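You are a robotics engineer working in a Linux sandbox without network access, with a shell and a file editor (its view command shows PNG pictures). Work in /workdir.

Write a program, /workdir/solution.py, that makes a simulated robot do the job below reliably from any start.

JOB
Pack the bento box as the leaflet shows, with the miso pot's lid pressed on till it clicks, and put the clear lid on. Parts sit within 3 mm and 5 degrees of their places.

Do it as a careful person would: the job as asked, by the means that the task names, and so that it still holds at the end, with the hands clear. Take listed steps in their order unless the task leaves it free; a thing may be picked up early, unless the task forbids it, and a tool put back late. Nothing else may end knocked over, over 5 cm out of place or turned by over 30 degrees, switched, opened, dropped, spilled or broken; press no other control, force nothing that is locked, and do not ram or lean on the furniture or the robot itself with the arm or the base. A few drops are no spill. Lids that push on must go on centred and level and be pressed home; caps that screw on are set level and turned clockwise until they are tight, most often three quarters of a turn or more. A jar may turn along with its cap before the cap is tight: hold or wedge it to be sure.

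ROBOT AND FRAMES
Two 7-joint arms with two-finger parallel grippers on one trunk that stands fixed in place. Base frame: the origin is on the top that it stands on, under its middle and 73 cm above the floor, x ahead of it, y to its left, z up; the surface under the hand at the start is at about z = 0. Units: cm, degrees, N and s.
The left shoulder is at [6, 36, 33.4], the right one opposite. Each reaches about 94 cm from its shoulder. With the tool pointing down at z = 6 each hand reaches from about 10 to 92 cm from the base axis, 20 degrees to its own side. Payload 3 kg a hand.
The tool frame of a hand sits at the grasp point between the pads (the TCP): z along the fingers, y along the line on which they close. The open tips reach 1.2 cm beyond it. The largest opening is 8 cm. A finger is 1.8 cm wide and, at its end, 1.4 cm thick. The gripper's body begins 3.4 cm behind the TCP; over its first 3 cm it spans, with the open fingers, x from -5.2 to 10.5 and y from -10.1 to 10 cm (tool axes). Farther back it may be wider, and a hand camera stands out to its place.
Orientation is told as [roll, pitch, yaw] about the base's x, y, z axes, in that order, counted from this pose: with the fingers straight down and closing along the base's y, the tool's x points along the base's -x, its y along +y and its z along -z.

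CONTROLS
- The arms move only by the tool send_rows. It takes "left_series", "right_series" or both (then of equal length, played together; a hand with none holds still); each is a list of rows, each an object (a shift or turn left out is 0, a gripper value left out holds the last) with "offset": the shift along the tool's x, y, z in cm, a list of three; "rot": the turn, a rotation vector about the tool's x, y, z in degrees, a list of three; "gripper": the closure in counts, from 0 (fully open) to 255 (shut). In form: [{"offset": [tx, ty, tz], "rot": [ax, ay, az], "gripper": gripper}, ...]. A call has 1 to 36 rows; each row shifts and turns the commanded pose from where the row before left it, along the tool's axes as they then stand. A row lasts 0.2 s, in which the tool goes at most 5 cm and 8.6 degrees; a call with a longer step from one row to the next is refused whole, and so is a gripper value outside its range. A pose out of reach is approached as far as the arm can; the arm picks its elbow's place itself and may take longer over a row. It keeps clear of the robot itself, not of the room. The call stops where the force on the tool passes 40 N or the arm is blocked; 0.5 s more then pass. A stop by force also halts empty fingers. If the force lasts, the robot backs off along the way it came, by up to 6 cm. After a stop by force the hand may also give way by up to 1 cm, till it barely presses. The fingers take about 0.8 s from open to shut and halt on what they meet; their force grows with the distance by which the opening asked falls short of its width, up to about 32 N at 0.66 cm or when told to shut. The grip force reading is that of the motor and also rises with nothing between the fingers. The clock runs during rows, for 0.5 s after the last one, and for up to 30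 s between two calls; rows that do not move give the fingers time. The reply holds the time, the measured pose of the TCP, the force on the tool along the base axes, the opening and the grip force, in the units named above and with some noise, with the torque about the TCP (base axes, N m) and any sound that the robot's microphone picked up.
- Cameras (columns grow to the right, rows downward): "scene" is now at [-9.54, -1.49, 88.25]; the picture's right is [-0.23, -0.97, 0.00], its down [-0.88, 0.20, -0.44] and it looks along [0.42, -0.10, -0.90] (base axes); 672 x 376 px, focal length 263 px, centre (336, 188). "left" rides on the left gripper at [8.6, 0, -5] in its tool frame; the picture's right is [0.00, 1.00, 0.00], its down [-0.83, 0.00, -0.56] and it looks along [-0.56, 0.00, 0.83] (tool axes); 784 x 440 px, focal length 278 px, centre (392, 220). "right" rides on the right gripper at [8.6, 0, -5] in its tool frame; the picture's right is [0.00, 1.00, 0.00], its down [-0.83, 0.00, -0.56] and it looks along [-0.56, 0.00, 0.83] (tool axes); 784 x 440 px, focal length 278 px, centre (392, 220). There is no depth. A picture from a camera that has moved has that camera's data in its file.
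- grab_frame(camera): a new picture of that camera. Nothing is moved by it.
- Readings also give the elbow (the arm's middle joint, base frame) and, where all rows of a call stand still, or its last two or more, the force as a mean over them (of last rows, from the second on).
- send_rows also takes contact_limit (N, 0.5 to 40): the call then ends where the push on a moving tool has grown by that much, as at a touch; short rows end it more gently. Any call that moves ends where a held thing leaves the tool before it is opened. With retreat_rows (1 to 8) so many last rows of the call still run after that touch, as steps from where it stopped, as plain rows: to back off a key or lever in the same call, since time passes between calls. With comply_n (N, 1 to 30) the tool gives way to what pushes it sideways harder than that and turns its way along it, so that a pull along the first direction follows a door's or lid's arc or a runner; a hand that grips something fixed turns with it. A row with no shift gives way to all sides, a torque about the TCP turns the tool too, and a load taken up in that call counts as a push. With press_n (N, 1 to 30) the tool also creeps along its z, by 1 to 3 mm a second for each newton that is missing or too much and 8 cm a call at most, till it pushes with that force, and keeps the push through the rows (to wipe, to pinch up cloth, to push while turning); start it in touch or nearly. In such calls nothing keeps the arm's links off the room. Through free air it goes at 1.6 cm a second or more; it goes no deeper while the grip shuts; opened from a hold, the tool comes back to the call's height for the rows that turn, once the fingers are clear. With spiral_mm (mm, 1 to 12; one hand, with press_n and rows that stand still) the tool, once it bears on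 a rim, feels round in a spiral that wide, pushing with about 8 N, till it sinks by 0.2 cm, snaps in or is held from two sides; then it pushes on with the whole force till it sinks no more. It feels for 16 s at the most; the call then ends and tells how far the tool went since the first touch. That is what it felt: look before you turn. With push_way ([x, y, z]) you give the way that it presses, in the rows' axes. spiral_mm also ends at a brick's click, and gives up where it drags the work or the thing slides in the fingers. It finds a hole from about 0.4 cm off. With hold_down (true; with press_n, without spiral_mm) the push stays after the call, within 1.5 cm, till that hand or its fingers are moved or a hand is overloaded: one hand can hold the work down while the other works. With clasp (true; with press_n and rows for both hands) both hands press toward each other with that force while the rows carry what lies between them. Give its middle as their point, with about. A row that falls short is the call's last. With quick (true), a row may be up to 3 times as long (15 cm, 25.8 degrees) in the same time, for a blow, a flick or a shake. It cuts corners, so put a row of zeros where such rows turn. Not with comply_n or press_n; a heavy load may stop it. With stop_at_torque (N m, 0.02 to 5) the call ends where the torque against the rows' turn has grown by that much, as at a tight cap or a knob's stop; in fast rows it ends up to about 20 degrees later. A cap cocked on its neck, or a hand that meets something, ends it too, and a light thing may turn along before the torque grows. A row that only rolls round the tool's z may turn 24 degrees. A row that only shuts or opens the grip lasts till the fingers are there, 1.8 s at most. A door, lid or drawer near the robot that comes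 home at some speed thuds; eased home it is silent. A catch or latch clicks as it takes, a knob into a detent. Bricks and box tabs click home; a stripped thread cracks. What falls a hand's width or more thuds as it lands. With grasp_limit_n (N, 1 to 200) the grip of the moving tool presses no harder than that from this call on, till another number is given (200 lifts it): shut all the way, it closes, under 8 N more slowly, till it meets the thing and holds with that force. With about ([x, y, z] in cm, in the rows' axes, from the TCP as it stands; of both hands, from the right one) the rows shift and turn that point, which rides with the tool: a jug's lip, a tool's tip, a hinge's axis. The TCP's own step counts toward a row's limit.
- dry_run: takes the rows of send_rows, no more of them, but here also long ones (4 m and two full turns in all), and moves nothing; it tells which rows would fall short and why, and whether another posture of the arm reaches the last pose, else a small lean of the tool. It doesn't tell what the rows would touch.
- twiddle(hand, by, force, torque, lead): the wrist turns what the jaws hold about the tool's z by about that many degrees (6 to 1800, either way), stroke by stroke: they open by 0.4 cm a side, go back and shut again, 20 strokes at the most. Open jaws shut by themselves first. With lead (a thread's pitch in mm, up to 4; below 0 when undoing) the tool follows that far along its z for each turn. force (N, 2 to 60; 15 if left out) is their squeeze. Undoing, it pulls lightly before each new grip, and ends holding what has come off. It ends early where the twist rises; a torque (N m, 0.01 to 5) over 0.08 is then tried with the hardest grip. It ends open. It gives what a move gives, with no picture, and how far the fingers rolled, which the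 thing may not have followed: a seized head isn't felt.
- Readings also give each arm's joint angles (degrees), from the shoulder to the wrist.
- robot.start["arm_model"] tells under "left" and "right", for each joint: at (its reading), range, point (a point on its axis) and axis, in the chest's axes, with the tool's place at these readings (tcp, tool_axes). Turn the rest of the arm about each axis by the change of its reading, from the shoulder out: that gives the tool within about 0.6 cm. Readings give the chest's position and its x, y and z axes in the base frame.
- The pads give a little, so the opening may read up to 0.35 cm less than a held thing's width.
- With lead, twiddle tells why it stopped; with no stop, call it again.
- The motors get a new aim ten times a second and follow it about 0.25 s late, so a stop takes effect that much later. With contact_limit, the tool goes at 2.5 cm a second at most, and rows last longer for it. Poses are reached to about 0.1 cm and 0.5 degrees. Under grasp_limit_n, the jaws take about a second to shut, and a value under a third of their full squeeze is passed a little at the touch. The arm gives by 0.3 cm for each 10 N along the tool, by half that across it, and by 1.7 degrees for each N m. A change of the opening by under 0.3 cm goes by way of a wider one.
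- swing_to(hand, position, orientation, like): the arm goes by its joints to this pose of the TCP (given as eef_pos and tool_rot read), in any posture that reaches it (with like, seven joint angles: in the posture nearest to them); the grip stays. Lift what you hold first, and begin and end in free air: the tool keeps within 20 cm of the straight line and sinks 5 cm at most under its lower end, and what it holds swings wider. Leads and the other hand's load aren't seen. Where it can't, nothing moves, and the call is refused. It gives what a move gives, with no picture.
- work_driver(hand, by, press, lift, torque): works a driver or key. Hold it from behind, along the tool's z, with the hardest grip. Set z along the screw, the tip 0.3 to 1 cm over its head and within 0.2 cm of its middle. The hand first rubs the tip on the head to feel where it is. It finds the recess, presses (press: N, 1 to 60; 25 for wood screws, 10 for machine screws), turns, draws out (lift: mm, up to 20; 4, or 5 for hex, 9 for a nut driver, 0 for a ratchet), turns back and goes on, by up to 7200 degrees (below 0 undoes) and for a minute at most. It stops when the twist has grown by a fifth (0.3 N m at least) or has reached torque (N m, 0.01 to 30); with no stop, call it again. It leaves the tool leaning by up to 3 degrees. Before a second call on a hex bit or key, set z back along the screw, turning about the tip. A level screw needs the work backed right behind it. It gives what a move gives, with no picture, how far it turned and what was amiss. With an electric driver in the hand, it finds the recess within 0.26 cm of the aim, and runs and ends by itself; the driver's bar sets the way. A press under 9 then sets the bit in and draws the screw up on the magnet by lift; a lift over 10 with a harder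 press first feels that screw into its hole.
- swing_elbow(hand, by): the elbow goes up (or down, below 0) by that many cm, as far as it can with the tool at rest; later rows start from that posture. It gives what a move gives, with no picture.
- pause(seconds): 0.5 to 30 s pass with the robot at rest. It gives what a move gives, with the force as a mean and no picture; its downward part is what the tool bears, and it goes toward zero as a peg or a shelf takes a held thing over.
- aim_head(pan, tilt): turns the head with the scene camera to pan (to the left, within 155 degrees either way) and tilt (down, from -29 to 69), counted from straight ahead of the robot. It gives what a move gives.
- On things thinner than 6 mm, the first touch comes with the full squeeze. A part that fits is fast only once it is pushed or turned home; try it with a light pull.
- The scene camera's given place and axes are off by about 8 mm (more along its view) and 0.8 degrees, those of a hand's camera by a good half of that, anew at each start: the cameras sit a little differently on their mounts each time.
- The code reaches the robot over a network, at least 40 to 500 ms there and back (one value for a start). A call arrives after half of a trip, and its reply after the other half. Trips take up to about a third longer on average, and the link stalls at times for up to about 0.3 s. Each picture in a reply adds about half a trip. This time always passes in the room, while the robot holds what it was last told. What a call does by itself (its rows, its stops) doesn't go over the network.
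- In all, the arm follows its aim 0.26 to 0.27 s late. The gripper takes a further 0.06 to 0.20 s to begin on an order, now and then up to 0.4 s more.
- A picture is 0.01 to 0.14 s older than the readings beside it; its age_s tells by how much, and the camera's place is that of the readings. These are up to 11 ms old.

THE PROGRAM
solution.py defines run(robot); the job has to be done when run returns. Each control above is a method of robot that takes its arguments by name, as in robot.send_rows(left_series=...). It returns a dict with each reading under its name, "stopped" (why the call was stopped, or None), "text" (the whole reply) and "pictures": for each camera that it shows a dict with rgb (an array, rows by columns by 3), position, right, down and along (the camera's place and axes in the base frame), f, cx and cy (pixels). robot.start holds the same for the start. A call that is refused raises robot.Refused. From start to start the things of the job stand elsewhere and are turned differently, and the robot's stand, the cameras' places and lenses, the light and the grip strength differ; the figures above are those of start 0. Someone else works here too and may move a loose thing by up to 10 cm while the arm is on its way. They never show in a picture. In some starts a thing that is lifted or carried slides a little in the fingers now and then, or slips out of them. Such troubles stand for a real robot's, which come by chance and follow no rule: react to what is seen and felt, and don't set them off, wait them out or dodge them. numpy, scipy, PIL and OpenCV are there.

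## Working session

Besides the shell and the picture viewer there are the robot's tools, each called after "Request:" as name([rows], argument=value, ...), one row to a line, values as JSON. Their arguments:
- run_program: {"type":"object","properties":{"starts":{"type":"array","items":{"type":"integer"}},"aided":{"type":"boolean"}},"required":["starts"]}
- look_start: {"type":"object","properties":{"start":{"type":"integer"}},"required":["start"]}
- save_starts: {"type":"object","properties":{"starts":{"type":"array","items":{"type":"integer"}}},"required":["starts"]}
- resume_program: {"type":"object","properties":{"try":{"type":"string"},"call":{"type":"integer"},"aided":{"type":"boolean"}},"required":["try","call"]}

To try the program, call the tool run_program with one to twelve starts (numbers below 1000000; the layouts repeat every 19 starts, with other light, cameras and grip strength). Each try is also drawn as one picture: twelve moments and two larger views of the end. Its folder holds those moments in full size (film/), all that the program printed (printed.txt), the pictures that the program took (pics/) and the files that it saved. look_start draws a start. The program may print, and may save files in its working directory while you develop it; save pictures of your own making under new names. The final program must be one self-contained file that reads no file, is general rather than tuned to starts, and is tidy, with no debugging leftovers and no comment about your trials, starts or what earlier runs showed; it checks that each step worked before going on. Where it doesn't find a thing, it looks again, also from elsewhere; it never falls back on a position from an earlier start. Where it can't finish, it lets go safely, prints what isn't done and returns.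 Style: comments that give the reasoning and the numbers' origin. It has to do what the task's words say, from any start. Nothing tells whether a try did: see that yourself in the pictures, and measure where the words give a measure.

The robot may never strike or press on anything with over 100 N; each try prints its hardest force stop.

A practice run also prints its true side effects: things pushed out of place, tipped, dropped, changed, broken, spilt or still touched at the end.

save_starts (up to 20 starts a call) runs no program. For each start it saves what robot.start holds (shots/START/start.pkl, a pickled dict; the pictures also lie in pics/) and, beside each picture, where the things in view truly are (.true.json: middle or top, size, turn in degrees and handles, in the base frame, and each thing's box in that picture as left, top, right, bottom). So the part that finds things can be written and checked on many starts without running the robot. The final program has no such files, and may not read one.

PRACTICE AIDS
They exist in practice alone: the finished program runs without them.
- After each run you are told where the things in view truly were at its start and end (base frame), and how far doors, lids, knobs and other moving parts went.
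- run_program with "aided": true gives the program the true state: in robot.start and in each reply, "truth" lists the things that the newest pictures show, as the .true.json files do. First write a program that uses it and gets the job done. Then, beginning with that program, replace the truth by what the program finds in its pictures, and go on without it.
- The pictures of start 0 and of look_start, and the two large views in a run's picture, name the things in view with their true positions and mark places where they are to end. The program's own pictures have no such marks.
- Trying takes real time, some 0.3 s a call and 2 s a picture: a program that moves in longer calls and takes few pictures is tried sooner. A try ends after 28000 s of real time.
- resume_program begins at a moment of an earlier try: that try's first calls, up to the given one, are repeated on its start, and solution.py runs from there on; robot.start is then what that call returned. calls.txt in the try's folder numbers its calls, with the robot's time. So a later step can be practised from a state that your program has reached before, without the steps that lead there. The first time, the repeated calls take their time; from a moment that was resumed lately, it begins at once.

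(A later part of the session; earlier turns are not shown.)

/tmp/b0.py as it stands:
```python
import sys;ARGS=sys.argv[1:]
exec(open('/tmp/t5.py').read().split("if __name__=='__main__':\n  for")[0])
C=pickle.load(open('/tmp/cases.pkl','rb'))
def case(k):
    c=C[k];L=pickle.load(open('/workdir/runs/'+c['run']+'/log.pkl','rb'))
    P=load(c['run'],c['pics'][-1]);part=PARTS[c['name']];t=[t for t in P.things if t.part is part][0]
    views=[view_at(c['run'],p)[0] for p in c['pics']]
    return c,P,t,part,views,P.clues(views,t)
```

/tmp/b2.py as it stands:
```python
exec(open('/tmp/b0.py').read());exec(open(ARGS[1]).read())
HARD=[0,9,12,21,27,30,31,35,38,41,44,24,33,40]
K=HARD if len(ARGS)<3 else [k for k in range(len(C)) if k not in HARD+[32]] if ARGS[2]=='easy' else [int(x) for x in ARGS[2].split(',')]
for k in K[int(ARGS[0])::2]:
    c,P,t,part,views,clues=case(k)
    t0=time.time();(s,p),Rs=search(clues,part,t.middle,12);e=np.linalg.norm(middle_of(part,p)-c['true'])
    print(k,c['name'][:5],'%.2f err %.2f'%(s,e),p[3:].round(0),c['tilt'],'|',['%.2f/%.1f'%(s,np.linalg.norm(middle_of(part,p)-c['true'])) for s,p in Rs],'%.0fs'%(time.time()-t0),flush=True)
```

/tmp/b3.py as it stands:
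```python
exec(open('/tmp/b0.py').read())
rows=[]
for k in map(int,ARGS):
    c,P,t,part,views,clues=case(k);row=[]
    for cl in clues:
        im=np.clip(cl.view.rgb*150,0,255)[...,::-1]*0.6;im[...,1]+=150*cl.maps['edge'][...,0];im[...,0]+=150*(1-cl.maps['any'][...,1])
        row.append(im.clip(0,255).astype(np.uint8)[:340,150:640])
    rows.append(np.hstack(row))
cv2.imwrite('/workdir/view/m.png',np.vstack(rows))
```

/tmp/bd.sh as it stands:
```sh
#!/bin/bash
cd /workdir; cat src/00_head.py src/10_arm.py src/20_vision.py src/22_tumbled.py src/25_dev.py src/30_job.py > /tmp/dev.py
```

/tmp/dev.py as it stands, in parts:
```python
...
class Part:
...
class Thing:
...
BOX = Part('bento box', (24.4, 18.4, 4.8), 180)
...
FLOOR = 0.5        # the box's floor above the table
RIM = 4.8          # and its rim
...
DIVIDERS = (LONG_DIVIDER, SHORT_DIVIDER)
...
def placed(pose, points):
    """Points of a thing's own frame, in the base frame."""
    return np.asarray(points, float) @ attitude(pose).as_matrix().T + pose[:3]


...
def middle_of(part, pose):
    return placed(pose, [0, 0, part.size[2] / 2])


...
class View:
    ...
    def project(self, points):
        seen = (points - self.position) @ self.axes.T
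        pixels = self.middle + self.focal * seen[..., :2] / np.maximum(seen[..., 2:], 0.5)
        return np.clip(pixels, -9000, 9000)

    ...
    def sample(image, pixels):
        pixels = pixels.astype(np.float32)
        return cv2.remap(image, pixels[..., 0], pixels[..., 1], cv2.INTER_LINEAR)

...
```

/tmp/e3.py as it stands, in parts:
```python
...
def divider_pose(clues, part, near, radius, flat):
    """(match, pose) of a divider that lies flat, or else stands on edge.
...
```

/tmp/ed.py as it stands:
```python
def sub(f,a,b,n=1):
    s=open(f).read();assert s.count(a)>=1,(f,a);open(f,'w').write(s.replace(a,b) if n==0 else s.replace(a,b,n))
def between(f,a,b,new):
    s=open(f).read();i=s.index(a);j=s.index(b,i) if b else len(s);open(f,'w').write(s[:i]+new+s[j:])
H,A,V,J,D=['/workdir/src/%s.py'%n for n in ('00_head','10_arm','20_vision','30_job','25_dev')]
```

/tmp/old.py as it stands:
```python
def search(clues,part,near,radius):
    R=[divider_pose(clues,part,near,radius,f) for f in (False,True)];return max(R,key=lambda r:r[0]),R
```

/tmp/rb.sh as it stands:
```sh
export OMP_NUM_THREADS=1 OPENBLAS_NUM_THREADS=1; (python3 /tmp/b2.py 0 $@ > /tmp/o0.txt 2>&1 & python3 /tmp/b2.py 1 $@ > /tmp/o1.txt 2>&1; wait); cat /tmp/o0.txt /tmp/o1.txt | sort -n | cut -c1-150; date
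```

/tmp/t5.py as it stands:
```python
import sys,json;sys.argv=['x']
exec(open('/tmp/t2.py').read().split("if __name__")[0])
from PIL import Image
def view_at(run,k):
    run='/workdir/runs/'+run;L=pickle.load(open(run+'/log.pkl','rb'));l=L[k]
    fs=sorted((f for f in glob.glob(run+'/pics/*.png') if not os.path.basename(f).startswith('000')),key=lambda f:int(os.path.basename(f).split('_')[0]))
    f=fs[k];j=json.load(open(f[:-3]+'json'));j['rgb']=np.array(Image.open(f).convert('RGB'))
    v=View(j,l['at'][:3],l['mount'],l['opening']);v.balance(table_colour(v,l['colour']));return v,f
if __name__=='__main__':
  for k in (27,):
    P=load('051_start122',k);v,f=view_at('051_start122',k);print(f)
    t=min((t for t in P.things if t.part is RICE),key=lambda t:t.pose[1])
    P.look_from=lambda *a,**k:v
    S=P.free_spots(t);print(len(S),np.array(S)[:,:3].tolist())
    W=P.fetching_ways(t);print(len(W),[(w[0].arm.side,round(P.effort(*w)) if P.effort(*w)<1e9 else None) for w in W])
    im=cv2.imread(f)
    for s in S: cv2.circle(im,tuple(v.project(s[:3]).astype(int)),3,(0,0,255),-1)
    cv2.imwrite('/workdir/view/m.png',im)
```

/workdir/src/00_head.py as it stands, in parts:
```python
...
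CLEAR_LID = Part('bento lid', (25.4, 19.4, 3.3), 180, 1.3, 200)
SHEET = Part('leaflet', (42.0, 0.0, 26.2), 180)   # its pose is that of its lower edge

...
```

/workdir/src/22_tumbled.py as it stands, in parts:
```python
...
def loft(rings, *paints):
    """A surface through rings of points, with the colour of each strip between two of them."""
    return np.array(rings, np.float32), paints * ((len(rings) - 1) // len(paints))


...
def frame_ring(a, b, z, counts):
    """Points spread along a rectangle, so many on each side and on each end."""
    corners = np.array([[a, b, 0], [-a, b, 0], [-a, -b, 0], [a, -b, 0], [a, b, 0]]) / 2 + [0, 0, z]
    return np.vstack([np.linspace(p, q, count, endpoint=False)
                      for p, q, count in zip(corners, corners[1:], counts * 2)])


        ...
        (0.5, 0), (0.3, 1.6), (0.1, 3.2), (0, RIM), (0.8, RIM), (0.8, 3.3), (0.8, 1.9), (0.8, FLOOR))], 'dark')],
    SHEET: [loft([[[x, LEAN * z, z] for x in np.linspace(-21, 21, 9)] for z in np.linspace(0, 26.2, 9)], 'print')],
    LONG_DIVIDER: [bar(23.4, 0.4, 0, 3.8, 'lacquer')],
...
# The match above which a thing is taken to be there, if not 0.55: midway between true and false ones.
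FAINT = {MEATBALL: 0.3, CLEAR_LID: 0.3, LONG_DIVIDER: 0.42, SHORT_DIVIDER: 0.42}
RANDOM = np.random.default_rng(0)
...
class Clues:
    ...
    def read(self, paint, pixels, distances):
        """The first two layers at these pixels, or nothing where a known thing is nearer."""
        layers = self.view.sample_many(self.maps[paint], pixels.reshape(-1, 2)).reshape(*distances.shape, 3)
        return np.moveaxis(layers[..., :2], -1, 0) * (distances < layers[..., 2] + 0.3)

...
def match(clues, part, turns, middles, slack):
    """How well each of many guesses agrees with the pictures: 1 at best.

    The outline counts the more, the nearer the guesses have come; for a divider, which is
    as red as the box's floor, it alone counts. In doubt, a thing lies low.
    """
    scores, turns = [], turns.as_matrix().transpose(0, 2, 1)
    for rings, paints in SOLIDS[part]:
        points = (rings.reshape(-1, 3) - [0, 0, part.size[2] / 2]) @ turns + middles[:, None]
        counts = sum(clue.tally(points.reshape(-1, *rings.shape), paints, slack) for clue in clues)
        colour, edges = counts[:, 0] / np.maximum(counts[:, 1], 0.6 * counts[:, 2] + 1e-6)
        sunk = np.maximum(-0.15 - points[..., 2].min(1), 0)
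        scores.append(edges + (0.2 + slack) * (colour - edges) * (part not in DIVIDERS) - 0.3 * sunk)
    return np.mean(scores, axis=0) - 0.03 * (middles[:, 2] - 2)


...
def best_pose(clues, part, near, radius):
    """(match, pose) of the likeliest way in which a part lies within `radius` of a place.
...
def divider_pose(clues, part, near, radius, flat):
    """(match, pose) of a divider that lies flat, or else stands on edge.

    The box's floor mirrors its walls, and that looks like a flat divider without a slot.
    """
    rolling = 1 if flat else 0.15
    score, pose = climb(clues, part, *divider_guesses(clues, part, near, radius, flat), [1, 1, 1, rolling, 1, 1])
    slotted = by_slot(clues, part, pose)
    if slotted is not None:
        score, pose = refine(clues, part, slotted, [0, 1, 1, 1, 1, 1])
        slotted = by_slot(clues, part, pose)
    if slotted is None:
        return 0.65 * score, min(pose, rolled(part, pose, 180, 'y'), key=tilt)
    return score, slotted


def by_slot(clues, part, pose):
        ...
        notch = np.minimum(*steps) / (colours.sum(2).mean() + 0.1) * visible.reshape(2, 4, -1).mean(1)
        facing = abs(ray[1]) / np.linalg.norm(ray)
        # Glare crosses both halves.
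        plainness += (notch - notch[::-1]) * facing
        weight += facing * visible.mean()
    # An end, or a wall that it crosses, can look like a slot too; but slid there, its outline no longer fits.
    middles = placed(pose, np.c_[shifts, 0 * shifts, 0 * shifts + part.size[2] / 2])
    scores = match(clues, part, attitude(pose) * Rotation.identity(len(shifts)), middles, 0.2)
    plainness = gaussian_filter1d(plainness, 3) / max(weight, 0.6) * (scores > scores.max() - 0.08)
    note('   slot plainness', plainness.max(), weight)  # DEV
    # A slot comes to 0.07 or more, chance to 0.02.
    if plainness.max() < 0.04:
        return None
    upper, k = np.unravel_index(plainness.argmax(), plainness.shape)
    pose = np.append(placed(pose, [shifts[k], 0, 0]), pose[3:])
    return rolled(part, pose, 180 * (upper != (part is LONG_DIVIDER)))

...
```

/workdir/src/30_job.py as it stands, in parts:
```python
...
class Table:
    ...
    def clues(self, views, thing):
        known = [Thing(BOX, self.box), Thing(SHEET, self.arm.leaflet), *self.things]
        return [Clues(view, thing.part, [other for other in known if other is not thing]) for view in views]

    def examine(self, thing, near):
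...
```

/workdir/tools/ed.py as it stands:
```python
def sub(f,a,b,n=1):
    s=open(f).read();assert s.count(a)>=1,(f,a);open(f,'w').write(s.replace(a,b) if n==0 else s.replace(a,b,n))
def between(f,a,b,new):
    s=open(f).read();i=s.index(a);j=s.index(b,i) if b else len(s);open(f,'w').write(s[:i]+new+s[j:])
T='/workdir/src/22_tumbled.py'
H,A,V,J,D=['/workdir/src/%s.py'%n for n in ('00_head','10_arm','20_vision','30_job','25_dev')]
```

```bash
cd /workdir && cat > /tmp/e4.py <<'EOF'
exec(open('/workdir/tools/ed.py').read())
sub(H,"""SHEET = Part(""","""REFLECTION = Part("the walls' image in the box's glossy floor", BOX.size, 180)
SHEET = Part(""")
sub(T,"""    SHEET: [loft(""","""    REFLECTION: [loft([frame_ring(23.6, 17.6, z, (16, 12)) for z in (FLOOR, 2 * FLOOR - RIM)], 'table')],
    SHEET: [loft(""")
sub(J,"""        known = [Thing(BOX, self.box), Thing(SHEET, self.arm.leaflet), *self.things]
""","""        known = [Thing(BOX, self.box), Thing(SHEET, self.arm.leaflet), *self.things]
        known += [Thing(REFLECTION, self.box)] * (thing.part in DIVIDERS)
""")
EOF
python3 /tmp/e4.py; /tmp/bd.sh; python3 /tmp/b3.py 35 31 9; bash /tmp/rb.sh /tmp/old.py
```

```text
0 short 0.65 err 0.32 [-31.   0. -10.] 0 | ['0.65/0.3', '0.32/23.9'] 9s
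9 long  0.51 err 0.14 [90. 15.  3.] 16 | ['0.51/0.1', '0.47/12.5'] 12s
12 long  0.55 err 5.30 [ 94.  -0. -59.] 13 | ['0.50/0.0', '0.55/5.3'] 10s
21 long  0.48 err 0.32 [88.  0. -7.] 0 | ['0.48/0.3', '0.41/19.7'] 10s
24 long  0.51 err 0.08 [91. 11.  2.] 12 | ['0.51/0.1', '0.30/6.5'] 11s
27 short 0.54 err 0.55 [ 37.  -5. -13.] 5 | ['0.54/0.6', '0.20/17.0'] 8s
30 long  0.48 err 0.86 [-83. -12.   5.] 13 | ['0.48/0.9', '0.37/7.0'] 10s
31 long  0.52 err 3.36 [-100.   -0.  -22.] 0 | ['0.52/3.4', '0.40/17.8'] 11s
33 long  0.38 err 18.46 [94. -0. 70.] 90 | ['0.35/20.2', '0.38/18.5'] 10s
35 long  0.41 err 5.19 [ 97.  -0. -62.] 90 | ['0.23/3.5', '0.41/5.2'] 9s
38 long  0.52 err 0.25 [94. -0. -7.] 0 | ['0.52/0.3', '0.42/22.1'] 10s
40 long  0.59 err 0.08 [-84. -15.  85.] 88 | ['0.41/9.5', '0.59/0.1'] 10s
41 short 0.54 err 0.23 [-22. -15. -82.] 85 | ['0.29/2.8', '0.54/0.2'] 9s
44 short 0.70 err 0.05 [-154.   -0.   90.] 90 | ['0.43/2.8', '0.70/0.0'] 9s
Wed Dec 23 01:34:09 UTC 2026
```

View /workdir/view/m.png

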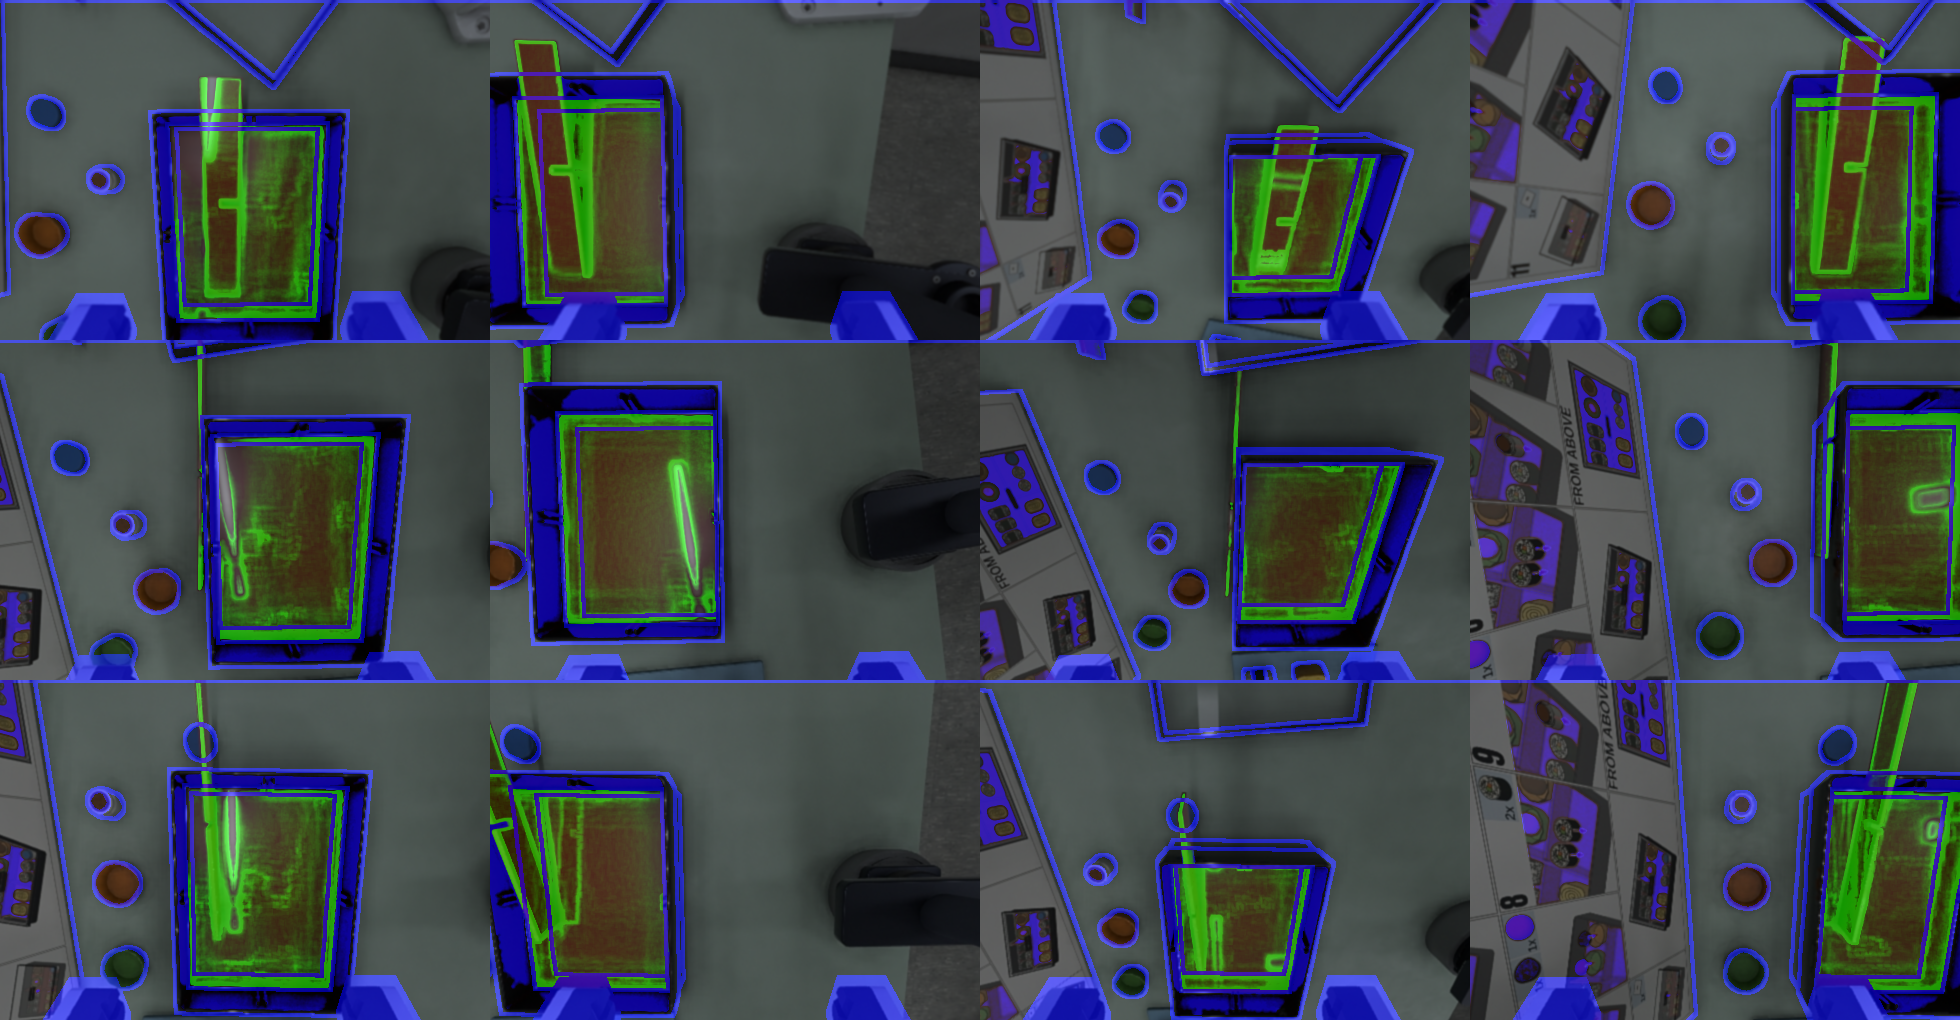

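```bash
cd /workdir && cat > /tmp/e5.py <<'EOF'
exec(open('/workdir/tools/ed.py').read())
sub(T,"(FLOOR, 2 * FLOOR - RIM)], 'table')]","(FLOOR, 2 * FLOOR - RIM)], 'lacquer')]")
sub(T,"- 0.03 * (middles[:, 2] - 2)","- (0.01 if part in DIVIDERS else 0.03) * (middles[:, 2] - 2)")
EOF
python3 /tmp/e5.py; /tmp/bd.sh; bash /tmp/rb.sh /tmp/old.py
```

```text
0 short 0.64 err 0.33 [-31.   0. -10.] 0 | ['0.64/0.3', '0.26/20.1'] 8s
9 long  0.58 err 0.15 [90. 15.  3.] 16 | ['0.58/0.1', '0.28/3.0'] 9s
12 long  0.57 err 0.06 [92. 12. -2.] 13 | ['0.57/0.1', '0.45/1.5'] 13s
21 long  0.46 err 0.29 [-92.   0.   7.] 0 | ['0.46/0.3', '0.43/1.8'] 11s
24 long  0.57 err 0.09 [-89. -12.  -2.] 12 | ['0.57/0.1', '0.23/2.5'] 10s
27 short 0.56 err 0.55 [ 37.  -5. -12.] 5 | ['0.56/0.5', '0.15/15.3'] 8s
30 long  0.53 err 0.08 [-83. -13.   0.] 13 | ['0.53/0.1', '0.22/6.5'] 9s
31 long  0.33 err 1.82 [  80.   -2. -140.] 0 | ['0.33/0.5', '0.33/1.8'] 10s
33 long  0.61 err 0.13 [ 91.  -0. -89.] 90 | ['0.38/1.9', '0.61/0.1'] 10s
35 long  0.55 err 0.15 [ 96.  12. -87.] 90 | ['0.21/5.0', '0.55/0.2'] 10s
38 long  0.50 err 0.25 [-86.   0.   7.] 0 | ['0.50/0.2', '0.38/3.4'] 10s
40 long  0.63 err 0.10 [ 96.  15. -85.] 88 | ['0.35/2.3', '0.63/0.1'] 10s
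41 short 0.58 err 0.20 [-23. -14. -85.] 85 | ['0.34/2.7', '0.58/0.2'] 8s
44 short 0.76 err 0.06 [-154.    0.   91.] 90 | ['0.49/1.8', '0.76/0.1'] 9s
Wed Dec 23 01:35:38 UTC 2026
```

```bash
cd /workdir && cat > /tmp/b5.py <<'EOF'
exec(open('/tmp/b0.py').read())
G=best_pose.__globals__;G['note']=lambda *a:print('   ',*a)
for k in map(int,ARGS):
    c,P,t,part,views,clues=case(k)
    for i in range(2):
        s,p=divider_pose(clues,part,t.middle,12,False);print(k,s,middle_of(part,p)-c['true'],p[3:])
    ims=[]
    for v in views:
        x,z=np.meshgrid(np.arange(-13,13,.04),np.arange(4.6,-.8,-.04));px=v.project(placed(p,np.stack([x,0*x,z],-1)));ims.append(np.clip(v.sample(v.rgb,px)*220,0,255)[...,::-1])
    cv2.imwrite('/workdir/view/m.png',np.vstack(ims))
EOF
python3 /tmp/b5.py 31
```

```text
       slot plainness 0.03342295412840114 0.4462208101174705
31 0.33426595112787194 [-0.05  0.52 -0.14] [-99.88   0.01  -2.91]
       slot plainness 0.03452360602671041 0.4443024598120422
31 0.3339905959080759 [-0.04  0.52 -0.14] [-99.92   0.01  -3.06][ WARN:0@10.622] global loadsave.cpp:1063 imwrite_ Unsupported depth image for selected encoder is fallbacked to CV_8U.
```

View /workdir/view/m.png

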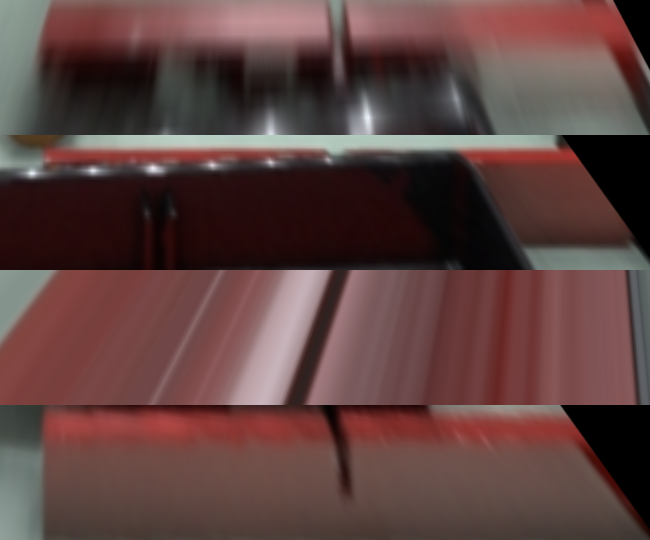

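```bash
cd /workdir && sed -i 's/max(weight, 0.6)/max(weight, 0.4)/' src/22_tumbled.py && /tmp/bd.sh && bash /tmp/rb.sh /tmp/old.py | awk '{printf "%s:%s/%s  ",$1,$3,$5}'; echo; bash /tmp/rb.sh /tmp/old.py easy | awk '{printf "%s:%s/%s  ",$1,$3,$5}'; echo; cat > /tmp/one.py <<'EOF'
def search(clues,part,near,radius):
    R=[divider_pose(clues[:1],part,near+[6,6,0],24,f) for f in (False,True)];return max(R,key=lambda r:r[0]),R
EOF
bash /tmp/rb.sh /tmp/one.py 0,9,12,21,27,30,31,35,38,41,44,24,33,40,1,4,13,16,18,25 | awk '{printf "%s:%s/%s  ",$1,$3,$5}'
```

```text
0:0.64/0.33  9:0.58/0.15  12:0.57/0.06  21:0.46/0.29  24:0.57/0.09  27:0.56/0.55  30:0.53/0.08  31:0.48/0.29  33:0.61/0.14  35:0.55/0.15  38:0.50/0.25  40:0.63/0.10  41:0.58/0.20  44:0.77/0.07  Wed:23/UTC  
1:0.94/0.10  2:0.63/0.12  3:0.83/0.12  4:0.59/0.21  5:0.92/0.13  6:0.86/0.22  7:0.92/0.11  8:0.82/0.14  10:0.87/0.16  11:0.75/0.32  13:0.74/0.10  14:0.72/0.23  15:0.85/0.15  16:0.72/0.28  17:0.76/0.14  18:0.90/0.17  19:0.75/0.10  20:0.74/0.11  22:0.68/0.07  23:0.66/0.16  25:0.68/0.10  26:0.95/0.16  28:0.74/0.15  29:0.66/0.29  34:0.79/0.11  36:0.77/0.23  37:0.76/0.26  39:0.87/0.15  42:0.75/0.21  43:0.80/0.09  Wed:23/UTC  
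0:0.60/5.84  1:0.98/0.05  4:0.28/16.83  9:0.49/5.00  12:0.40/6.04  13:0.77/0.40  16:0.87/0.99  18:0.95/0.17  21:0.45/1.08  24:0.43/0.56  25:0.50/0.10  27:0.51/1.18  30:0.47/2.51  31:0.44/1.83  33:0.79/3.25  35:0.51/0.11  38:0.49/5.09  40:0.75/0.56  41:0.66/1.00  44:0.75/0.22  Wed:23/UTC  
```

```bash
cd /workdir && sed -i 's/LONG_DIVIDER: 0.42, SHORT_DIVIDER: 0.42/LONG_DIVIDER: 0.39, SHORT_DIVIDER: 0.39/' src/22_tumbled.py && python3 - <<'EOF'
exec(open('/workdir/tools/ed.py').read())
sub(T,'''    The box's floor mirrors its walls, and that looks like a flat divider without a slot.
''','''    The glossy red floor of the box has long edges too, so it takes the slot to be sure of one.
''')
for f in ('tools/exp_div.py','tools/exp_rec.py'):
    s=open(f).read()
    if 'practice harness' not in s: open(f,'w').write(s.rstrip()+"\n    raise RuntimeError('practice harness, not the solution')\n")
EOF
tail -12 tools/exp_rec.py; ./build.sh tools/exp_div.py
```

```text
def run(robot):
    seed = int(abs(sum(robot.start['right_wrist_force']) * 1000 + robot.start['left_eef_pos'][0] * 100 + robot.start['right_eef_pos'][1]*100))
    robot = DEV.wrap(robot)
    packer = Dropper(robot); packer.rng = np.random.default_rng(seed); packer.done = set()
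    for stage in (packer.pack, packer.withdraw):
        try:
            stage()
        except Exception as trouble:
            note(traceback.format_exc())
            print('Stopped:', trouble)
    raise RuntimeError('practice harness, not the solution')
```

Request:
run_program(starts=[102,105,106,110,111,112,113,114,115,116], aided=true)

```text
start 102: the program crashed; ended at 350 s after 193 calls; force stops 0; side effects: none; picture: runs/057_start102/film.png
truly, at the start (base frame, cm): bento box middle [29.1, -3.8, 2.4], turned -94.0 degrees; long divider middle [43.0, -36.2, 2.9], turned -60.0 degrees; short divider middle [39.8, -38.0, 2.9], turned -60.0 degrees; rice roll middle [43.1, 32.9, 2.3], turned -76.0 degrees; rice roll middle [44.6, 26.5, 2.3], turned -76.0 degrees; rice roll middle [46.1, 20.2, 2.3], turned -76.0 degrees; omelette slice middle [36.6, 24.6, 2.0], turned -76.0 degrees; omelette slice middle [38.2, 18.3, 2.0], turned -76.0 degrees; sushi roll middle [29.6, 22.9, 2.1], turned -76.0 degrees; sushi roll middle [31.1, 16.6, 2.1], turned -76.0 degrees; cherry tomato middle [28.0, 29.4, 2.1], turned -76.0 degrees; meatball middle [35.1, 31.1, 2.2], turned -76.0 degrees; green side cup middle [44.1, 6.0, 1.0], turned -101.0 degrees; orange side cup middle [50.1, -7.4, 1.0], turned -90.0 degrees; miso pot middle [42.4, -7.2, 1.3], turned -103.0 degrees; bento lid middle [23.1, -33.0, 1.7], turned -90.0 degrees
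truly, at the end (base frame, cm): bento box middle [28.9, -3.6, 2.4], turned -94.0 degrees; long divider middle [28.9, -3.6, 2.4], turned -94.0 degrees; short divider middle [29.0, -3.6, 2.4], turned 176.0 degrees; rice roll middle [43.1, 32.9, 2.3], turned -76.0 degrees; rice roll middle [44.6, 26.5, 2.3], turned -76.0 degrees; rice roll middle [46.1, 20.2, 2.3], turned -76.0 degrees; omelette slice middle [36.6, 24.6, 2.0], turned -76.0 degrees; omelette slice middle [38.2, 18.3, 2.0], turned -76.0 degrees; sushi roll middle [29.6, 22.9, 2.1], turned -76.0 degrees; sushi roll middle [31.1, 16.6, 2.1], turned -76.0 degrees; cherry tomato middle [28.0, 29.4, 2.1], turned -76.0 degrees; meatball middle [35.1, 31.1, 2.2], turned -76.0 degrees; green side cup middle [44.1, 6.0, 1.0], turned -101.0 degrees; orange side cup middle [50.1, -7.4, 1.0], turned -90.0 degrees; miso pot middle [42.4, -7.2, 1.3], turned -103.0 degrees; bento lid middle [23.1, -33.0, 1.7], turned -90.0 degrees
Stopped: dividers are in
Traceback (most recent call last):
  File "solution.py", line 2930, in run
    raise RuntimeError('practice harness, not the solution')
RuntimeError: practice harness, not the solution

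start 105: the program crashed; ended at 369 s after 211 calls; force stops 0; side effects: none; picture: runs/057_start105/film.png
truly, at the start (base frame, cm): bento box middle [29.0, 5.7, 2.4], turned -82.0 degrees; long divider middle [45.5, -22.7, 2.9], turned -84.0 degrees; short divider middle [41.9, -23.0, 2.9], turned -84.0 degrees; rice roll middle [35.6, 42.2, 2.3], turned -84.0 degrees; rice roll middle [36.3, 35.8, 2.3], turned -84.0 degrees; rice roll middle [36.9, 29.3, 2.3], turned -84.0 degrees; omelette slice middle [28.1, 34.9, 2.0], turned -84.0 degrees; omelette slice middle [28.8, 28.5, 2.0], turned -84.0 degrees; sushi roll middle [20.8, 34.2, 2.1], turned -84.0 degrees; sushi roll middle [21.5, 27.7, 2.1], turned -84.0 degrees; meatball middle [27.4, 41.6, 2.2], turned -84.0 degrees; green side cup middle [46.4, 19.3, 1.0], turned -107.0 degrees; orange side cup middle [46.2, 10.0, 1.0], turned -85.0 degrees; miso pot middle [44.3, 2.8, 1.3], turned -92.0 degrees; bento lid middle [23.2, -26.7, 1.7], turned -96.0 degrees; pot lid middle [46.8, -3.1, 0.6], turned 120.0 degrees
truly, at the end (base frame, cm): bento box middle [28.6, 5.5, 2.4], turned -83.0 degrees; long divider middle [28.7, 5.4, 2.4], turned -83.0 degrees; short divider middle [28.6, 5.5, 2.4], turned 7.0 degrees; rice roll middle [35.6, 42.2, 2.3], turned -84.0 degrees; rice roll middle [36.3, 35.8, 2.3], turned -84.0 degrees; rice roll middle [36.9, 29.3, 2.3], turned -84.0 degrees; omelette slice middle [28.1, 34.9, 2.0], turned -84.0 degrees; omelette slice middle [28.8, 28.5, 2.0], turned -84.0 degrees; sushi roll middle [20.8, 34.2, 2.1], turned -84.0 degrees; sushi roll middle [21.5, 27.7, 2.1], turned -84.0 degrees; meatball middle [27.4, 41.6, 2.2], turned -84.0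 degrees; green side cup middle [46.4, 19.3, 1.0], turned -107.0 degrees; orange side cup middle [46.2, 10.0, 1.0], turned -85.0 degrees; miso pot middle [44.3, 2.8, 1.3], turned -92.0 degrees; bento lid middle [23.2, -26.7, 1.7], turned -96.0 degrees; pot lid middle [46.8, -3.1, 0.6], turned 120.0 degrees
Stopped: dividers are in
Traceback (most recent call last):
  File "solution.py", line 2930, in run
    raise RuntimeError('practice harness, not the solution')
RuntimeError: practice harness, not the solution

start 106: the program crashed; ended at 1560 s after 623 calls; force stops 0; side effects: none; picture: runs/057_start106/film.png
truly, at the start (base frame, cm): bento box middle [27.2, -4.5, 2.4], turned -98.0 degrees; long divider middle [48.3, -36.3, 2.9], turned -97.0 degrees; short divider middle [44.8, -35.9, 2.9], turned -97.0 degrees; rice roll middle [35.8, 29.8, 2.3], turned -93.0 degrees; rice roll middle [35.4, 23.3, 2.3], turned -93.0 degrees; rice roll middle [35.1, 16.8, 2.3], turned -93.0 degrees; omelette slice middle [27.2, 23.7, 2.0], turned -93.0 degrees; omelette slice middle [26.9, 17.2, 2.0], turned -93.0 degrees; sushi roll middle [19.9, 24.1, 2.1], turned -93.0 degrees; sushi roll middle [19.6, 17.6, 2.1], turned -93.0 degrees; cherry tomato middle [20.3, 30.8, 2.1], turned -93.0 degrees; meatball middle [27.6, 30.4, 2.2], turned -93.0 degrees; green side cup middle [49.6, 5.3, 1.0], turned -102.0 degrees; orange side cup middle [42.9, -1.8, 1.0], turned -83.0 degrees; miso pot middle [44.7, -9.5, 1.3], turned -59.0 degrees; bento lid middle [27.2, -37.6, 1.7], turned -90.0 degrees
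truly, at the end (base frame, cm): bento box middle [27.2, -4.5, 2.4], turned -98.0 degrees; long divider middle [48.5, -30.8, 2.6], turned -97.0 degrees; short divider middle [46.9, -32.0, 2.9], turned -97.0 degrees; rice roll middle [35.8, 29.8, 2.3], turned -93.0 degrees; rice roll middle [35.4, 23.3, 2.3], turned -93.0 degrees; rice roll middle [35.1, 16.8, 2.3], turned -93.0 degrees; omelette slice middle [27.2, 23.7, 2.0], turned -93.0 degrees; omelette slice middle [26.9, 17.2, 2.0], turned -93.0 degrees; sushi roll middle [19.9, 24.1, 2.1], turned -93.0 degrees; sushi roll middle [19.6, 17.6, 2.1], turned -93.0 degrees; cherry tomato middle [20.3, 30.8, 2.1], turned -93.0 degrees; meatball middle [27.6, 30.4, 2.2], turned -93.0 degrees; green side cup middle [49.6, 5.3, 1.0], turned -102.0 degrees; orange side cup middle [42.9, -1.8, 1.0], turned -83.0 degrees; miso pot middle [44.7, -9.5, 1.3], turned -59.0 degrees; bento lid middle [27.2, -37.6, 1.7], turned -90.0 degrees
Stopped: the long divider could not be packed
Traceback (most recent call last):
  File "solution.py", line 2930, in run
    raise RuntimeError('practice harness, not the solution')
RuntimeError: practice harness, not the solution

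start 110: the program crashed; ended at 364 s after 219 calls; force stops 0; side effects: none; picture: runs/057_start110/film.png
truly, at the start (base frame, cm): bento box middle [31.4, -0.4, 2.4], turned -92.0 degrees; long divider middle [49.6, -38.5, 2.9], turned -84.0 degrees; short divider middle [46.0, -38.8, 2.9], turned -84.0 degrees; rice roll middle [42.3, 32.0, 2.3], turned -89.0 degrees; rice roll middle [42.4, 25.5, 2.3], turned -89.0 degrees; rice roll middle [42.5, 19.0, 2.3], turned -89.0 degrees; omelette slice middle [34.2, 25.4, 2.0], turned -89.0 degrees; omelette slice middle [34.3, 18.9, 2.0], turned -89.0 degrees; sushi roll middle [26.9, 25.3, 2.1], turned -89.0 degrees; sushi roll middle [27.0, 18.8, 2.1], turned -89.0 degrees; cherry tomato middle [26.8, 32.0, 2.1], turned -89.0 degrees; meatball middle [34.1, 32.1, 2.2], turned -89.0 degrees; green side cup middle [47.6, 7.7, 1.0], turned -76.0 degrees; orange side cup middle [47.3, -2.2, 1.0], turned -61.0 degrees; miso pot middle [48.0, -10.7, 1.3], turned -86.0 degrees; bento lid middle [30.0, -37.1, 1.7], turned -88.0 degrees
truly, at the end (base frame, cm): bento box middle [31.2, -0.5, 2.4], turned -92.0 degrees; long divider middle [31.2, -0.5, 2.4], turned 88.0 degrees; short divider middle [31.2, -0.5, 2.4], turned 178.0 degrees; rice roll middle [42.3, 32.0, 2.3], turned -89.0 degrees; rice roll middle [42.4, 25.5, 2.3], turned -89.0 degrees; rice roll middle [42.5, 19.0, 2.3], turned -89.0 degrees; omelette slice middle [34.2, 25.4, 2.0], turned -89.0 degrees; omelette slice middle [34.3, 18.9, 2.0], turned -89.0 degrees; sushi roll middle [26.9, 25.3, 2.1], turned -89.0 degrees; sushi roll middle [27.0, 18.8, 2.1], turned -89.0 degrees; cherry tomato middle [26.8, 32.0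, 2.1], turned -89.0 degrees; meatball middle [34.1, 32.1, 2.2], turned -89.0 degrees; green side cup middle [47.6, 7.7, 1.0], turned -76.0 degrees; orange side cup middle [47.3, -2.2, 1.0], turned -61.0 degrees; miso pot middle [48.0, -10.7, 1.3], turned -86.0 degrees; bento lid middle [30.0, -37.1, 1.7], turned -88.0 degrees
Stopped: dividers are in
Traceback (most recent call last):
  File "solution.py", line 2930, in run
    raise RuntimeError('practice harness, not the solution')
RuntimeError: practice harness, not the solution

start 111: the program crashed; ended at 693 s after 357 calls; force stops 0; side effects: none; picture: runs/057_start111/film.png
truly, at the start (base frame, cm): bento box middle [30.0, -3.3, 2.4], turned -85.0 degrees; long divider middle [49.6, -36.5, 2.9], turned -92.0 degrees; short divider middle [46.0, -36.4, 2.9], turned -92.0 degrees; rice roll middle [39.1, 27.8, 2.3], turned -125.0 degrees; rice roll middle [35.4, 22.5, 2.3], turned -125.0 degrees; rice roll middle [31.7, 17.2, 2.3], turned -125.0 degrees; omelette slice middle [28.6, 27.2, 2.0], turned -125.0 degrees; omelette slice middle [24.9, 21.8, 2.0], turned -125.0 degrees; sushi roll middle [22.6, 31.3, 2.1], turned -125.0 degrees; sushi roll middle [18.9, 26.0, 2.1], turned -125.0 degrees; cherry tomato middle [26.5, 36.8, 2.1], turned -125.0 degrees; meatball middle [32.5, 32.7, 2.2], turned -125.0 degrees; green side cup middle [46.5, 6.9, 1.0], turned -81.0 degrees; orange side cup middle [45.2, -0.7, 1.0], turned -91.0 degrees; miso pot middle [46.4, -10.3, 1.3], turned -82.0 degrees; bento lid middle [29.5, -31.9, 1.7], turned -98.0 degrees
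truly, at the end (base frame, cm): bento box middle [29.8, -3.2, 2.4], turned -86.0 degrees; long divider middle [29.8, -3.2, 2.4], turned -86.0 degrees; short divider middle [29.8, -3.2, 2.4], turned 4.0 degrees; rice roll middle [39.1, 27.8, 2.3], turned -125.0 degrees; rice roll middle [35.4, 22.5, 2.3], turned -125.0 degrees; rice roll middle [31.7, 17.2, 2.3], turned -125.0 degrees; omelette slice middle [28.6, 27.2, 2.0], turned -125.0 degrees; omelette slice middle [24.9, 21.8, 2.0], turned -125.0 degrees; sushi roll middle [22.6, 31.3, 2.1], turned -125.0 degrees; sushi roll middle [18.9, 26.0, 2.1], turned -125.0 degrees; cherry tomato middle [26.5, 36.8, 2.1], turned -125.0 degrees; meatball middle [32.5, 32.7, 2.2], turned -125.0 degrees; green side cup middle [46.5, 6.9, 1.0], turned -81.0 degrees; orange side cup middle [45.2, -0.7, 1.0], turned -91.0 degrees; miso pot middle [42.1, -12.9, 1.3], turned -79.0 degrees; bento lid middle [29.2, -31.9, 1.7], turned -98.0 degrees
Stopped: dividers are in
Traceback (most recent call last):
  File "solution.py", line 2930, in run
    raise RuntimeError('practice harness, not the solution')
RuntimeError: practice harness, not the solution

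start 112: the program crashed; ended at 404 s after 199 calls; force stops 0; side effects: none; picture: runs/057_start112/film.png
truly, at the start (base frame, cm): bento box middle [30.6, -14.1, 2.4], turned -92.0 degrees; long divider middle [52.1, -47.0, 2.9], turned -120.0 degrees; short divider middle [49.0, -45.3, 2.9], turned -120.0 degrees; rice roll middle [32.5, 20.5, 2.3], turned -103.0 degrees; rice roll middle [31.0, 14.2, 2.3], turned -103.0 degrees; rice roll middle [29.6, 7.8, 2.3], turned -103.0 degrees; omelette slice middle [23.0, 16.0, 2.0], turned -103.0 degrees; omelette slice middle [21.6, 9.7, 2.0], turned -103.0 degrees; sushi roll middle [15.9, 17.6, 2.1], turned -103.0 degrees; sushi roll middle [14.5, 11.3, 2.1], turned -103.0 degrees; cherry tomato middle [17.4, 24.1, 2.1], turned -103.0 degrees; meatball middle [24.5, 22.5, 2.2], turned -103.0 degrees; green side cup middle [45.2, -2.8, 1.0], turned -93.0 degrees; orange side cup middle [45.3, -10.7, 1.0], turned -103.0 degrees; miso pot middle [43.7, -19.7, 1.3], turned -66.0 degrees; bento lid middle [30.2, -44.9, 1.7], turned -90.0 degrees
truly, at the end (base frame, cm): bento box middle [30.4, -14.1, 2.4], turned -92.0 degrees; long divider middle [30.4, -14.1, 2.4], turned 88.0 degrees; short divider middle [30.5, -14.1, 2.4], turned -2.0 degrees; rice roll middle [32.5, 20.5, 2.3], turned -103.0 degrees; rice roll middle [31.0, 14.2, 2.3], turned -103.0 degrees; rice roll middle [29.6, 7.8, 2.3], turned -103.0 degrees; omelette slice middle [23.0, 16.0, 2.0], turned -103.0 degrees; omelette slice middle [21.6, 9.7, 2.0], turned -103.0 degrees; sushi roll middle [15.9, 17.6, 2.1], turned -103.0 degrees; sushi roll middle [14.5, 11.3, 2.1], turned -103.0 degrees; cherry tomato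 middle [17.4, 24.1, 2.1], turned -103.0 degrees; meatball middle [24.5, 22.5, 2.2], turned -103.0 degrees; green side cup middle [45.2, -2.8, 1.0], turned -93.0 degrees; orange side cup middle [45.3, -10.7, 1.0], turned -103.0 degrees; miso pot middle [43.7, -19.7, 1.3], turned -66.0 degrees; bento lid middle [30.2, -44.9, 1.7], turned -90.0 degrees
Stopped: dividers are in
Traceback (most recent call last):
  File "solution.py", line 2930, in run
    raise RuntimeError('practice harness, not the solution')
RuntimeError: practice harness, not the solution

start 113: the program crashed; ended at 683 s after 419 calls; force stops 0; side effects: none; picture: runs/057_start113/film.png
truly, at the start (base frame, cm): bento box middle [28.2, -4.7, 2.4], turned -86.0 degrees; long divider middle [48.8, -37.4, 2.9], turned -96.0 degrees; short divider middle [45.2, -37.0, 2.9], turned -96.0 degrees; rice roll middle [33.3, 28.0, 2.3], turned -98.0 degrees; rice roll middle [32.4, 21.6, 2.3], turned -98.0 degrees; rice roll middle [31.4, 15.2, 2.3], turned -98.0 degrees; omelette slice middle [24.2, 22.8, 2.0], turned -98.0 degrees; omelette slice middle [23.3, 16.3, 2.0], turned -98.0 degrees; sushi roll middle [17.0, 23.8, 2.1], turned -98.0 degrees; sushi roll middle [16.1, 17.4, 2.1], turned -98.0 degrees; cherry tomato middle [18.0, 30.5, 2.1], turned -98.0 degrees; meatball middle [25.2, 29.4, 2.2], turned -98.0 degrees; green side cup middle [44.6, 9.5, 1.0], turned -69.0 degrees; orange side cup middle [47.4, -3.3, 1.0], turned -85.0 degrees; miso pot middle [49.1, -10.6, 1.3], turned -73.0 degrees; bento lid middle [29.7, -34.0, 1.7], turned -85.0 degrees
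truly, at the end (base frame, cm): bento box middle [27.8, -3.1, 2.4], turned -87.0 degrees; long divider middle [27.8, -3.1, 2.4], turned -87.0 degrees; short divider middle [27.7, -3.1, 2.4], turned 3.0 degrees; rice roll middle [33.3, 28.0, 2.3], turned -98.0 degrees; rice roll middle [32.4, 21.6, 2.3], turned -98.0 degrees; rice roll middle [31.4, 15.2, 2.3], turned -98.0 degrees; omelette slice middle [24.2, 22.8, 2.0], turned -98.0 degrees; omelette slice middle [23.3, 16.3, 2.0], turned -98.0 degrees; sushi roll middle [17.0, 23.8, 2.1], turned -98.0 degrees; sushi roll middle [16.1, 17.4, 2.1], turned -98.0 degrees; cherry tomato middle [18.0, 30.5, 2.1], turned -98.0 degrees; meatball middle [25.2, 29.4, 2.2], turned -98.0 degrees; green side cup middle [44.6, 9.5, 1.0], turned -69.0 degrees; orange side cup middle [47.4, -3.3, 1.0], turned -85.0 degrees; miso pot middle [49.1, -10.6, 1.3], turned -73.0 degrees; bento lid middle [29.7, -34.0, 1.7], turned -85.0 degrees
Stopped: dividers are in
Traceback (most recent call last):
  File "solution.py", line 2930, in run
    raise RuntimeError('practice harness, not the solution')
RuntimeError: practice harness, not the solution

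start 114: the program crashed; ended at 289 s after 163 calls; force stops 0; side effects: none; picture: runs/057_start114/film.png
truly, at the start (base frame, cm): bento box middle [30.8, -8.9, 2.4], turned -89.0 degrees; long divider middle [47.5, -44.8, 2.9], turned -118.0 degrees; short divider middle [44.4, -43.1, 2.9], turned -118.0 degrees; rice roll middle [29.2, 25.2, 2.3], turned -84.0 degrees; rice roll middle [29.9, 18.7, 2.3], turned -84.0 degrees; rice roll middle [30.7, 12.2, 2.3], turned -84.0 degrees; omelette slice middle [21.8, 17.8, 2.0], turned -84.0 degrees; omelette slice middle [22.5, 11.3, 2.0], turned -84.0 degrees; sushi roll middle [14.5, 17.0, 2.1], turned -84.0 degrees; sushi roll middle [15.3, 10.5, 2.1], turned -84.0 degrees; cherry tomato middle [13.8, 23.6, 2.1], turned -84.0 degrees; meatball middle [21.0, 24.4, 2.2], turned -84.0 degrees; green side cup middle [41.4, 9.4, 1.0], turned -74.0 degrees; orange side cup middle [44.4, -5.3, 1.0], turned -86.0 degrees; miso pot middle [41.4, -25.3, 1.3], turned -78.0 degrees; bento lid middle [23.9, -36.9, 1.7], turned -93.0 degrees
truly, at the end (base frame, cm): bento box middle [30.8, -8.9, 2.4], turned -89.0 degrees; long divider middle [30.8, -8.9, 2.4], turned 91.0 degrees; short divider middle [30.8, -8.9, 2.4], turned -179.0 degrees; rice roll middle [29.2, 25.2, 2.3], turned -84.0 degrees; rice roll middle [29.9, 18.7, 2.3], turned -84.0 degrees; rice roll middle [30.7, 12.2, 2.3], turned -84.0 degrees; omelette slice middle [21.8, 17.8, 2.0], turned -84.0 degrees; omelette slice middle [22.5, 11.3, 2.0], turned -84.0 degrees; sushi roll middle [14.5, 17.0, 2.1], turned -84.0 degrees; sushi roll middle [15.3, 10.5, 2.1], turned -84.0 degrees; cherry tomato middle [13.8, 23.6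, 2.1], turned -84.0 degrees; meatball middle [21.0, 24.4, 2.2], turned -84.0 degrees; green side cup middle [41.4, 9.4, 1.0], turned -74.0 degrees; orange side cup middle [44.4, -5.3, 1.0], turned -86.0 degrees; miso pot middle [41.4, -25.3, 1.3], turned -78.0 degrees; bento lid middle [23.9, -36.9, 1.7], turned -93.0 degrees
Stopped: dividers are in
Traceback (most recent call last):
  File "solution.py", line 2930, in run
    raise RuntimeError('practice harness, not the solution')
RuntimeError: practice harness, not the solution

start 115: the program crashed; ended at 598 s after 288 calls; force stops 0; side effects: none; picture: runs/057_start115/film.png
truly, at the start (base frame, cm): bento box middle [28.5, -3.8, 2.4], turned -86.0 degrees; long divider middle [48.8, -35.5, 2.9], turned -87.0 degrees; short divider middle [45.2, -35.7, 2.9], turned -87.0 degrees; rice roll middle [33.4, 29.7, 2.3], turned -88.0 degrees; rice roll middle [33.7, 23.2, 2.3], turned -88.0 degrees; rice roll middle [33.9, 16.7, 2.3], turned -88.0 degrees; omelette slice middle [25.5, 22.9, 2.0], turned -88.0 degrees; omelette slice middle [25.7, 16.4, 2.0], turned -88.0 degrees; sushi roll middle [18.2, 22.6, 2.1], turned -88.0 degrees; sushi roll middle [18.4, 16.1, 2.1], turned -88.0 degrees; cherry tomato middle [17.9, 29.3, 2.1], turned -88.0 degrees; meatball middle [25.2, 29.6, 2.2], turned -88.0 degrees; green side cup middle [46.0, 10.1, 1.0], turned -107.0 degrees; orange side cup middle [47.3, 0.0, 1.0], turned -81.0 degrees; miso pot middle [46.9, -9.5, 1.3], turned -103.0 degrees; bento lid middle [27.6, -35.9, 1.7], turned -97.0 degrees
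truly, at the end (base frame, cm): bento box middle [28.3, -3.6, 2.4], turned -86.0 degrees; long divider middle [28.3, -3.6, 2.4], turned -86.0 degrees; short divider middle [28.4, -3.6, 2.4], turned 4.0 degrees; rice roll middle [33.4, 29.7, 2.3], turned -88.0 degrees; rice roll middle [33.7, 23.2, 2.3], turned -88.0 degrees; rice roll middle [33.9, 16.7, 2.3], turned -88.0 degrees; omelette slice middle [25.5, 22.9, 2.0], turned -88.0 degrees; omelette slice middle [25.7, 16.4, 2.0], turned -88.0 degrees; sushi roll middle [18.2, 22.6, 2.1], turned -88.0 degrees; sushi roll middle [18.4, 16.1, 2.1], turned -88.0 degrees; cherry tomato middle [17.9, 29.3, 2.1], turned -88.0 degrees; meatball middle [25.2, 29.6, 2.2], turned -88.0 degrees; green side cup middle [46.0, 10.1, 1.0], turned -107.0 degrees; orange side cup middle [47.3, 0.0, 1.0], turned -81.0 degrees; miso pot middle [46.9, -9.5, 1.3], turned -103.0 degrees; bento lid middle [27.6, -35.9, 1.7], turned -97.0 degrees
Stopped: dividers are in
Traceback (most recent call last):
  File "solution.py", line 2930, in run
    raise RuntimeError('practice harness, not the solution')
RuntimeError: practice harness, not the solution

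start 116: the program crashed; ended at 328 s after 168 calls; force stops 0; side effects: none; picture: runs/057_start116/film.png
truly, at the start (base frame, cm): bento box middle [31.4, -4.9, 2.4], turned -87.0 degrees; long divider middle [46.1, -37.3, 2.9], turned -102.0 degrees; short divider middle [42.6, -36.6, 2.9], turned -102.0 degrees; rice roll middle [31.3, 28.4, 2.3], turned -88.0 degrees; rice roll middle [31.5, 21.9, 2.3], turned -88.0 degrees; rice roll middle [31.7, 15.4, 2.3], turned -88.0 degrees; omelette slice middle [23.3, 21.7, 2.0], turned -88.0 degrees; omelette slice middle [23.5, 15.2, 2.0], turned -88.0 degrees; sushi roll middle [16.0, 21.4, 2.1], turned -88.0 degrees; sushi roll middle [16.2, 14.9, 2.1], turned -88.0 degrees; cherry tomato middle [15.8, 28.1, 2.1], turned -88.0 degrees; meatball middle [23.1, 28.4, 2.2], turned -88.0 degrees; green side cup middle [48.5, 7.6, 1.0], turned -66.0 degrees; orange side cup middle [49.9, -2.5, 1.0], turned -88.0 degrees; miso pot middle [45.9, -8.7, 1.3], turned -104.0 degrees; bento lid middle [27.7, -34.2, 1.7], turned -90.0 degrees
truly, at the end (base frame, cm): bento box middle [31.3, -4.6, 2.4], turned -87.0 degrees; long divider middle [31.2, -4.6, 2.4], turned -87.0 degrees; short divider middle [31.2, -4.6, 2.4], turned 3.0 degrees; rice roll middle [31.3, 28.4, 2.3], turned -88.0 degrees; rice roll middle [31.5, 21.9, 2.3], turned -88.0 degrees; rice roll middle [31.7, 15.4, 2.3], turned -88.0 degrees; omelette slice middle [23.3, 21.7, 2.0], turned -88.0 degrees; omelette slice middle [23.5, 15.2, 2.0], turned -88.0 degrees; sushi roll middle [16.0, 21.4, 2.1], turned -88.0 degrees; sushi roll middle [16.2, 14.9, 2.1], turned -88.0 degrees; cherry tomato middle [15.8, 28.1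, 2.1], turned -88.0 degrees; meatball middle [23.1, 28.4, 2.2], turned -88.0 degrees; green side cup middle [48.5, 7.6, 1.0], turned -66.0 degrees; orange side cup middle [49.9, -2.5, 1.0], turned -88.0 degrees; miso pot middle [45.9, -8.7, 1.3], turned -104.0 degrees; bento lid middle [27.7, -34.2, 1.7], turned -90.0 degrees
Stopped: dividers are in
Traceback (most recent call last):
  File "solution.py", line 2930, in run
    raise RuntimeError('practice harness, not the solution')
RuntimeError: practice harness, not the solution
```

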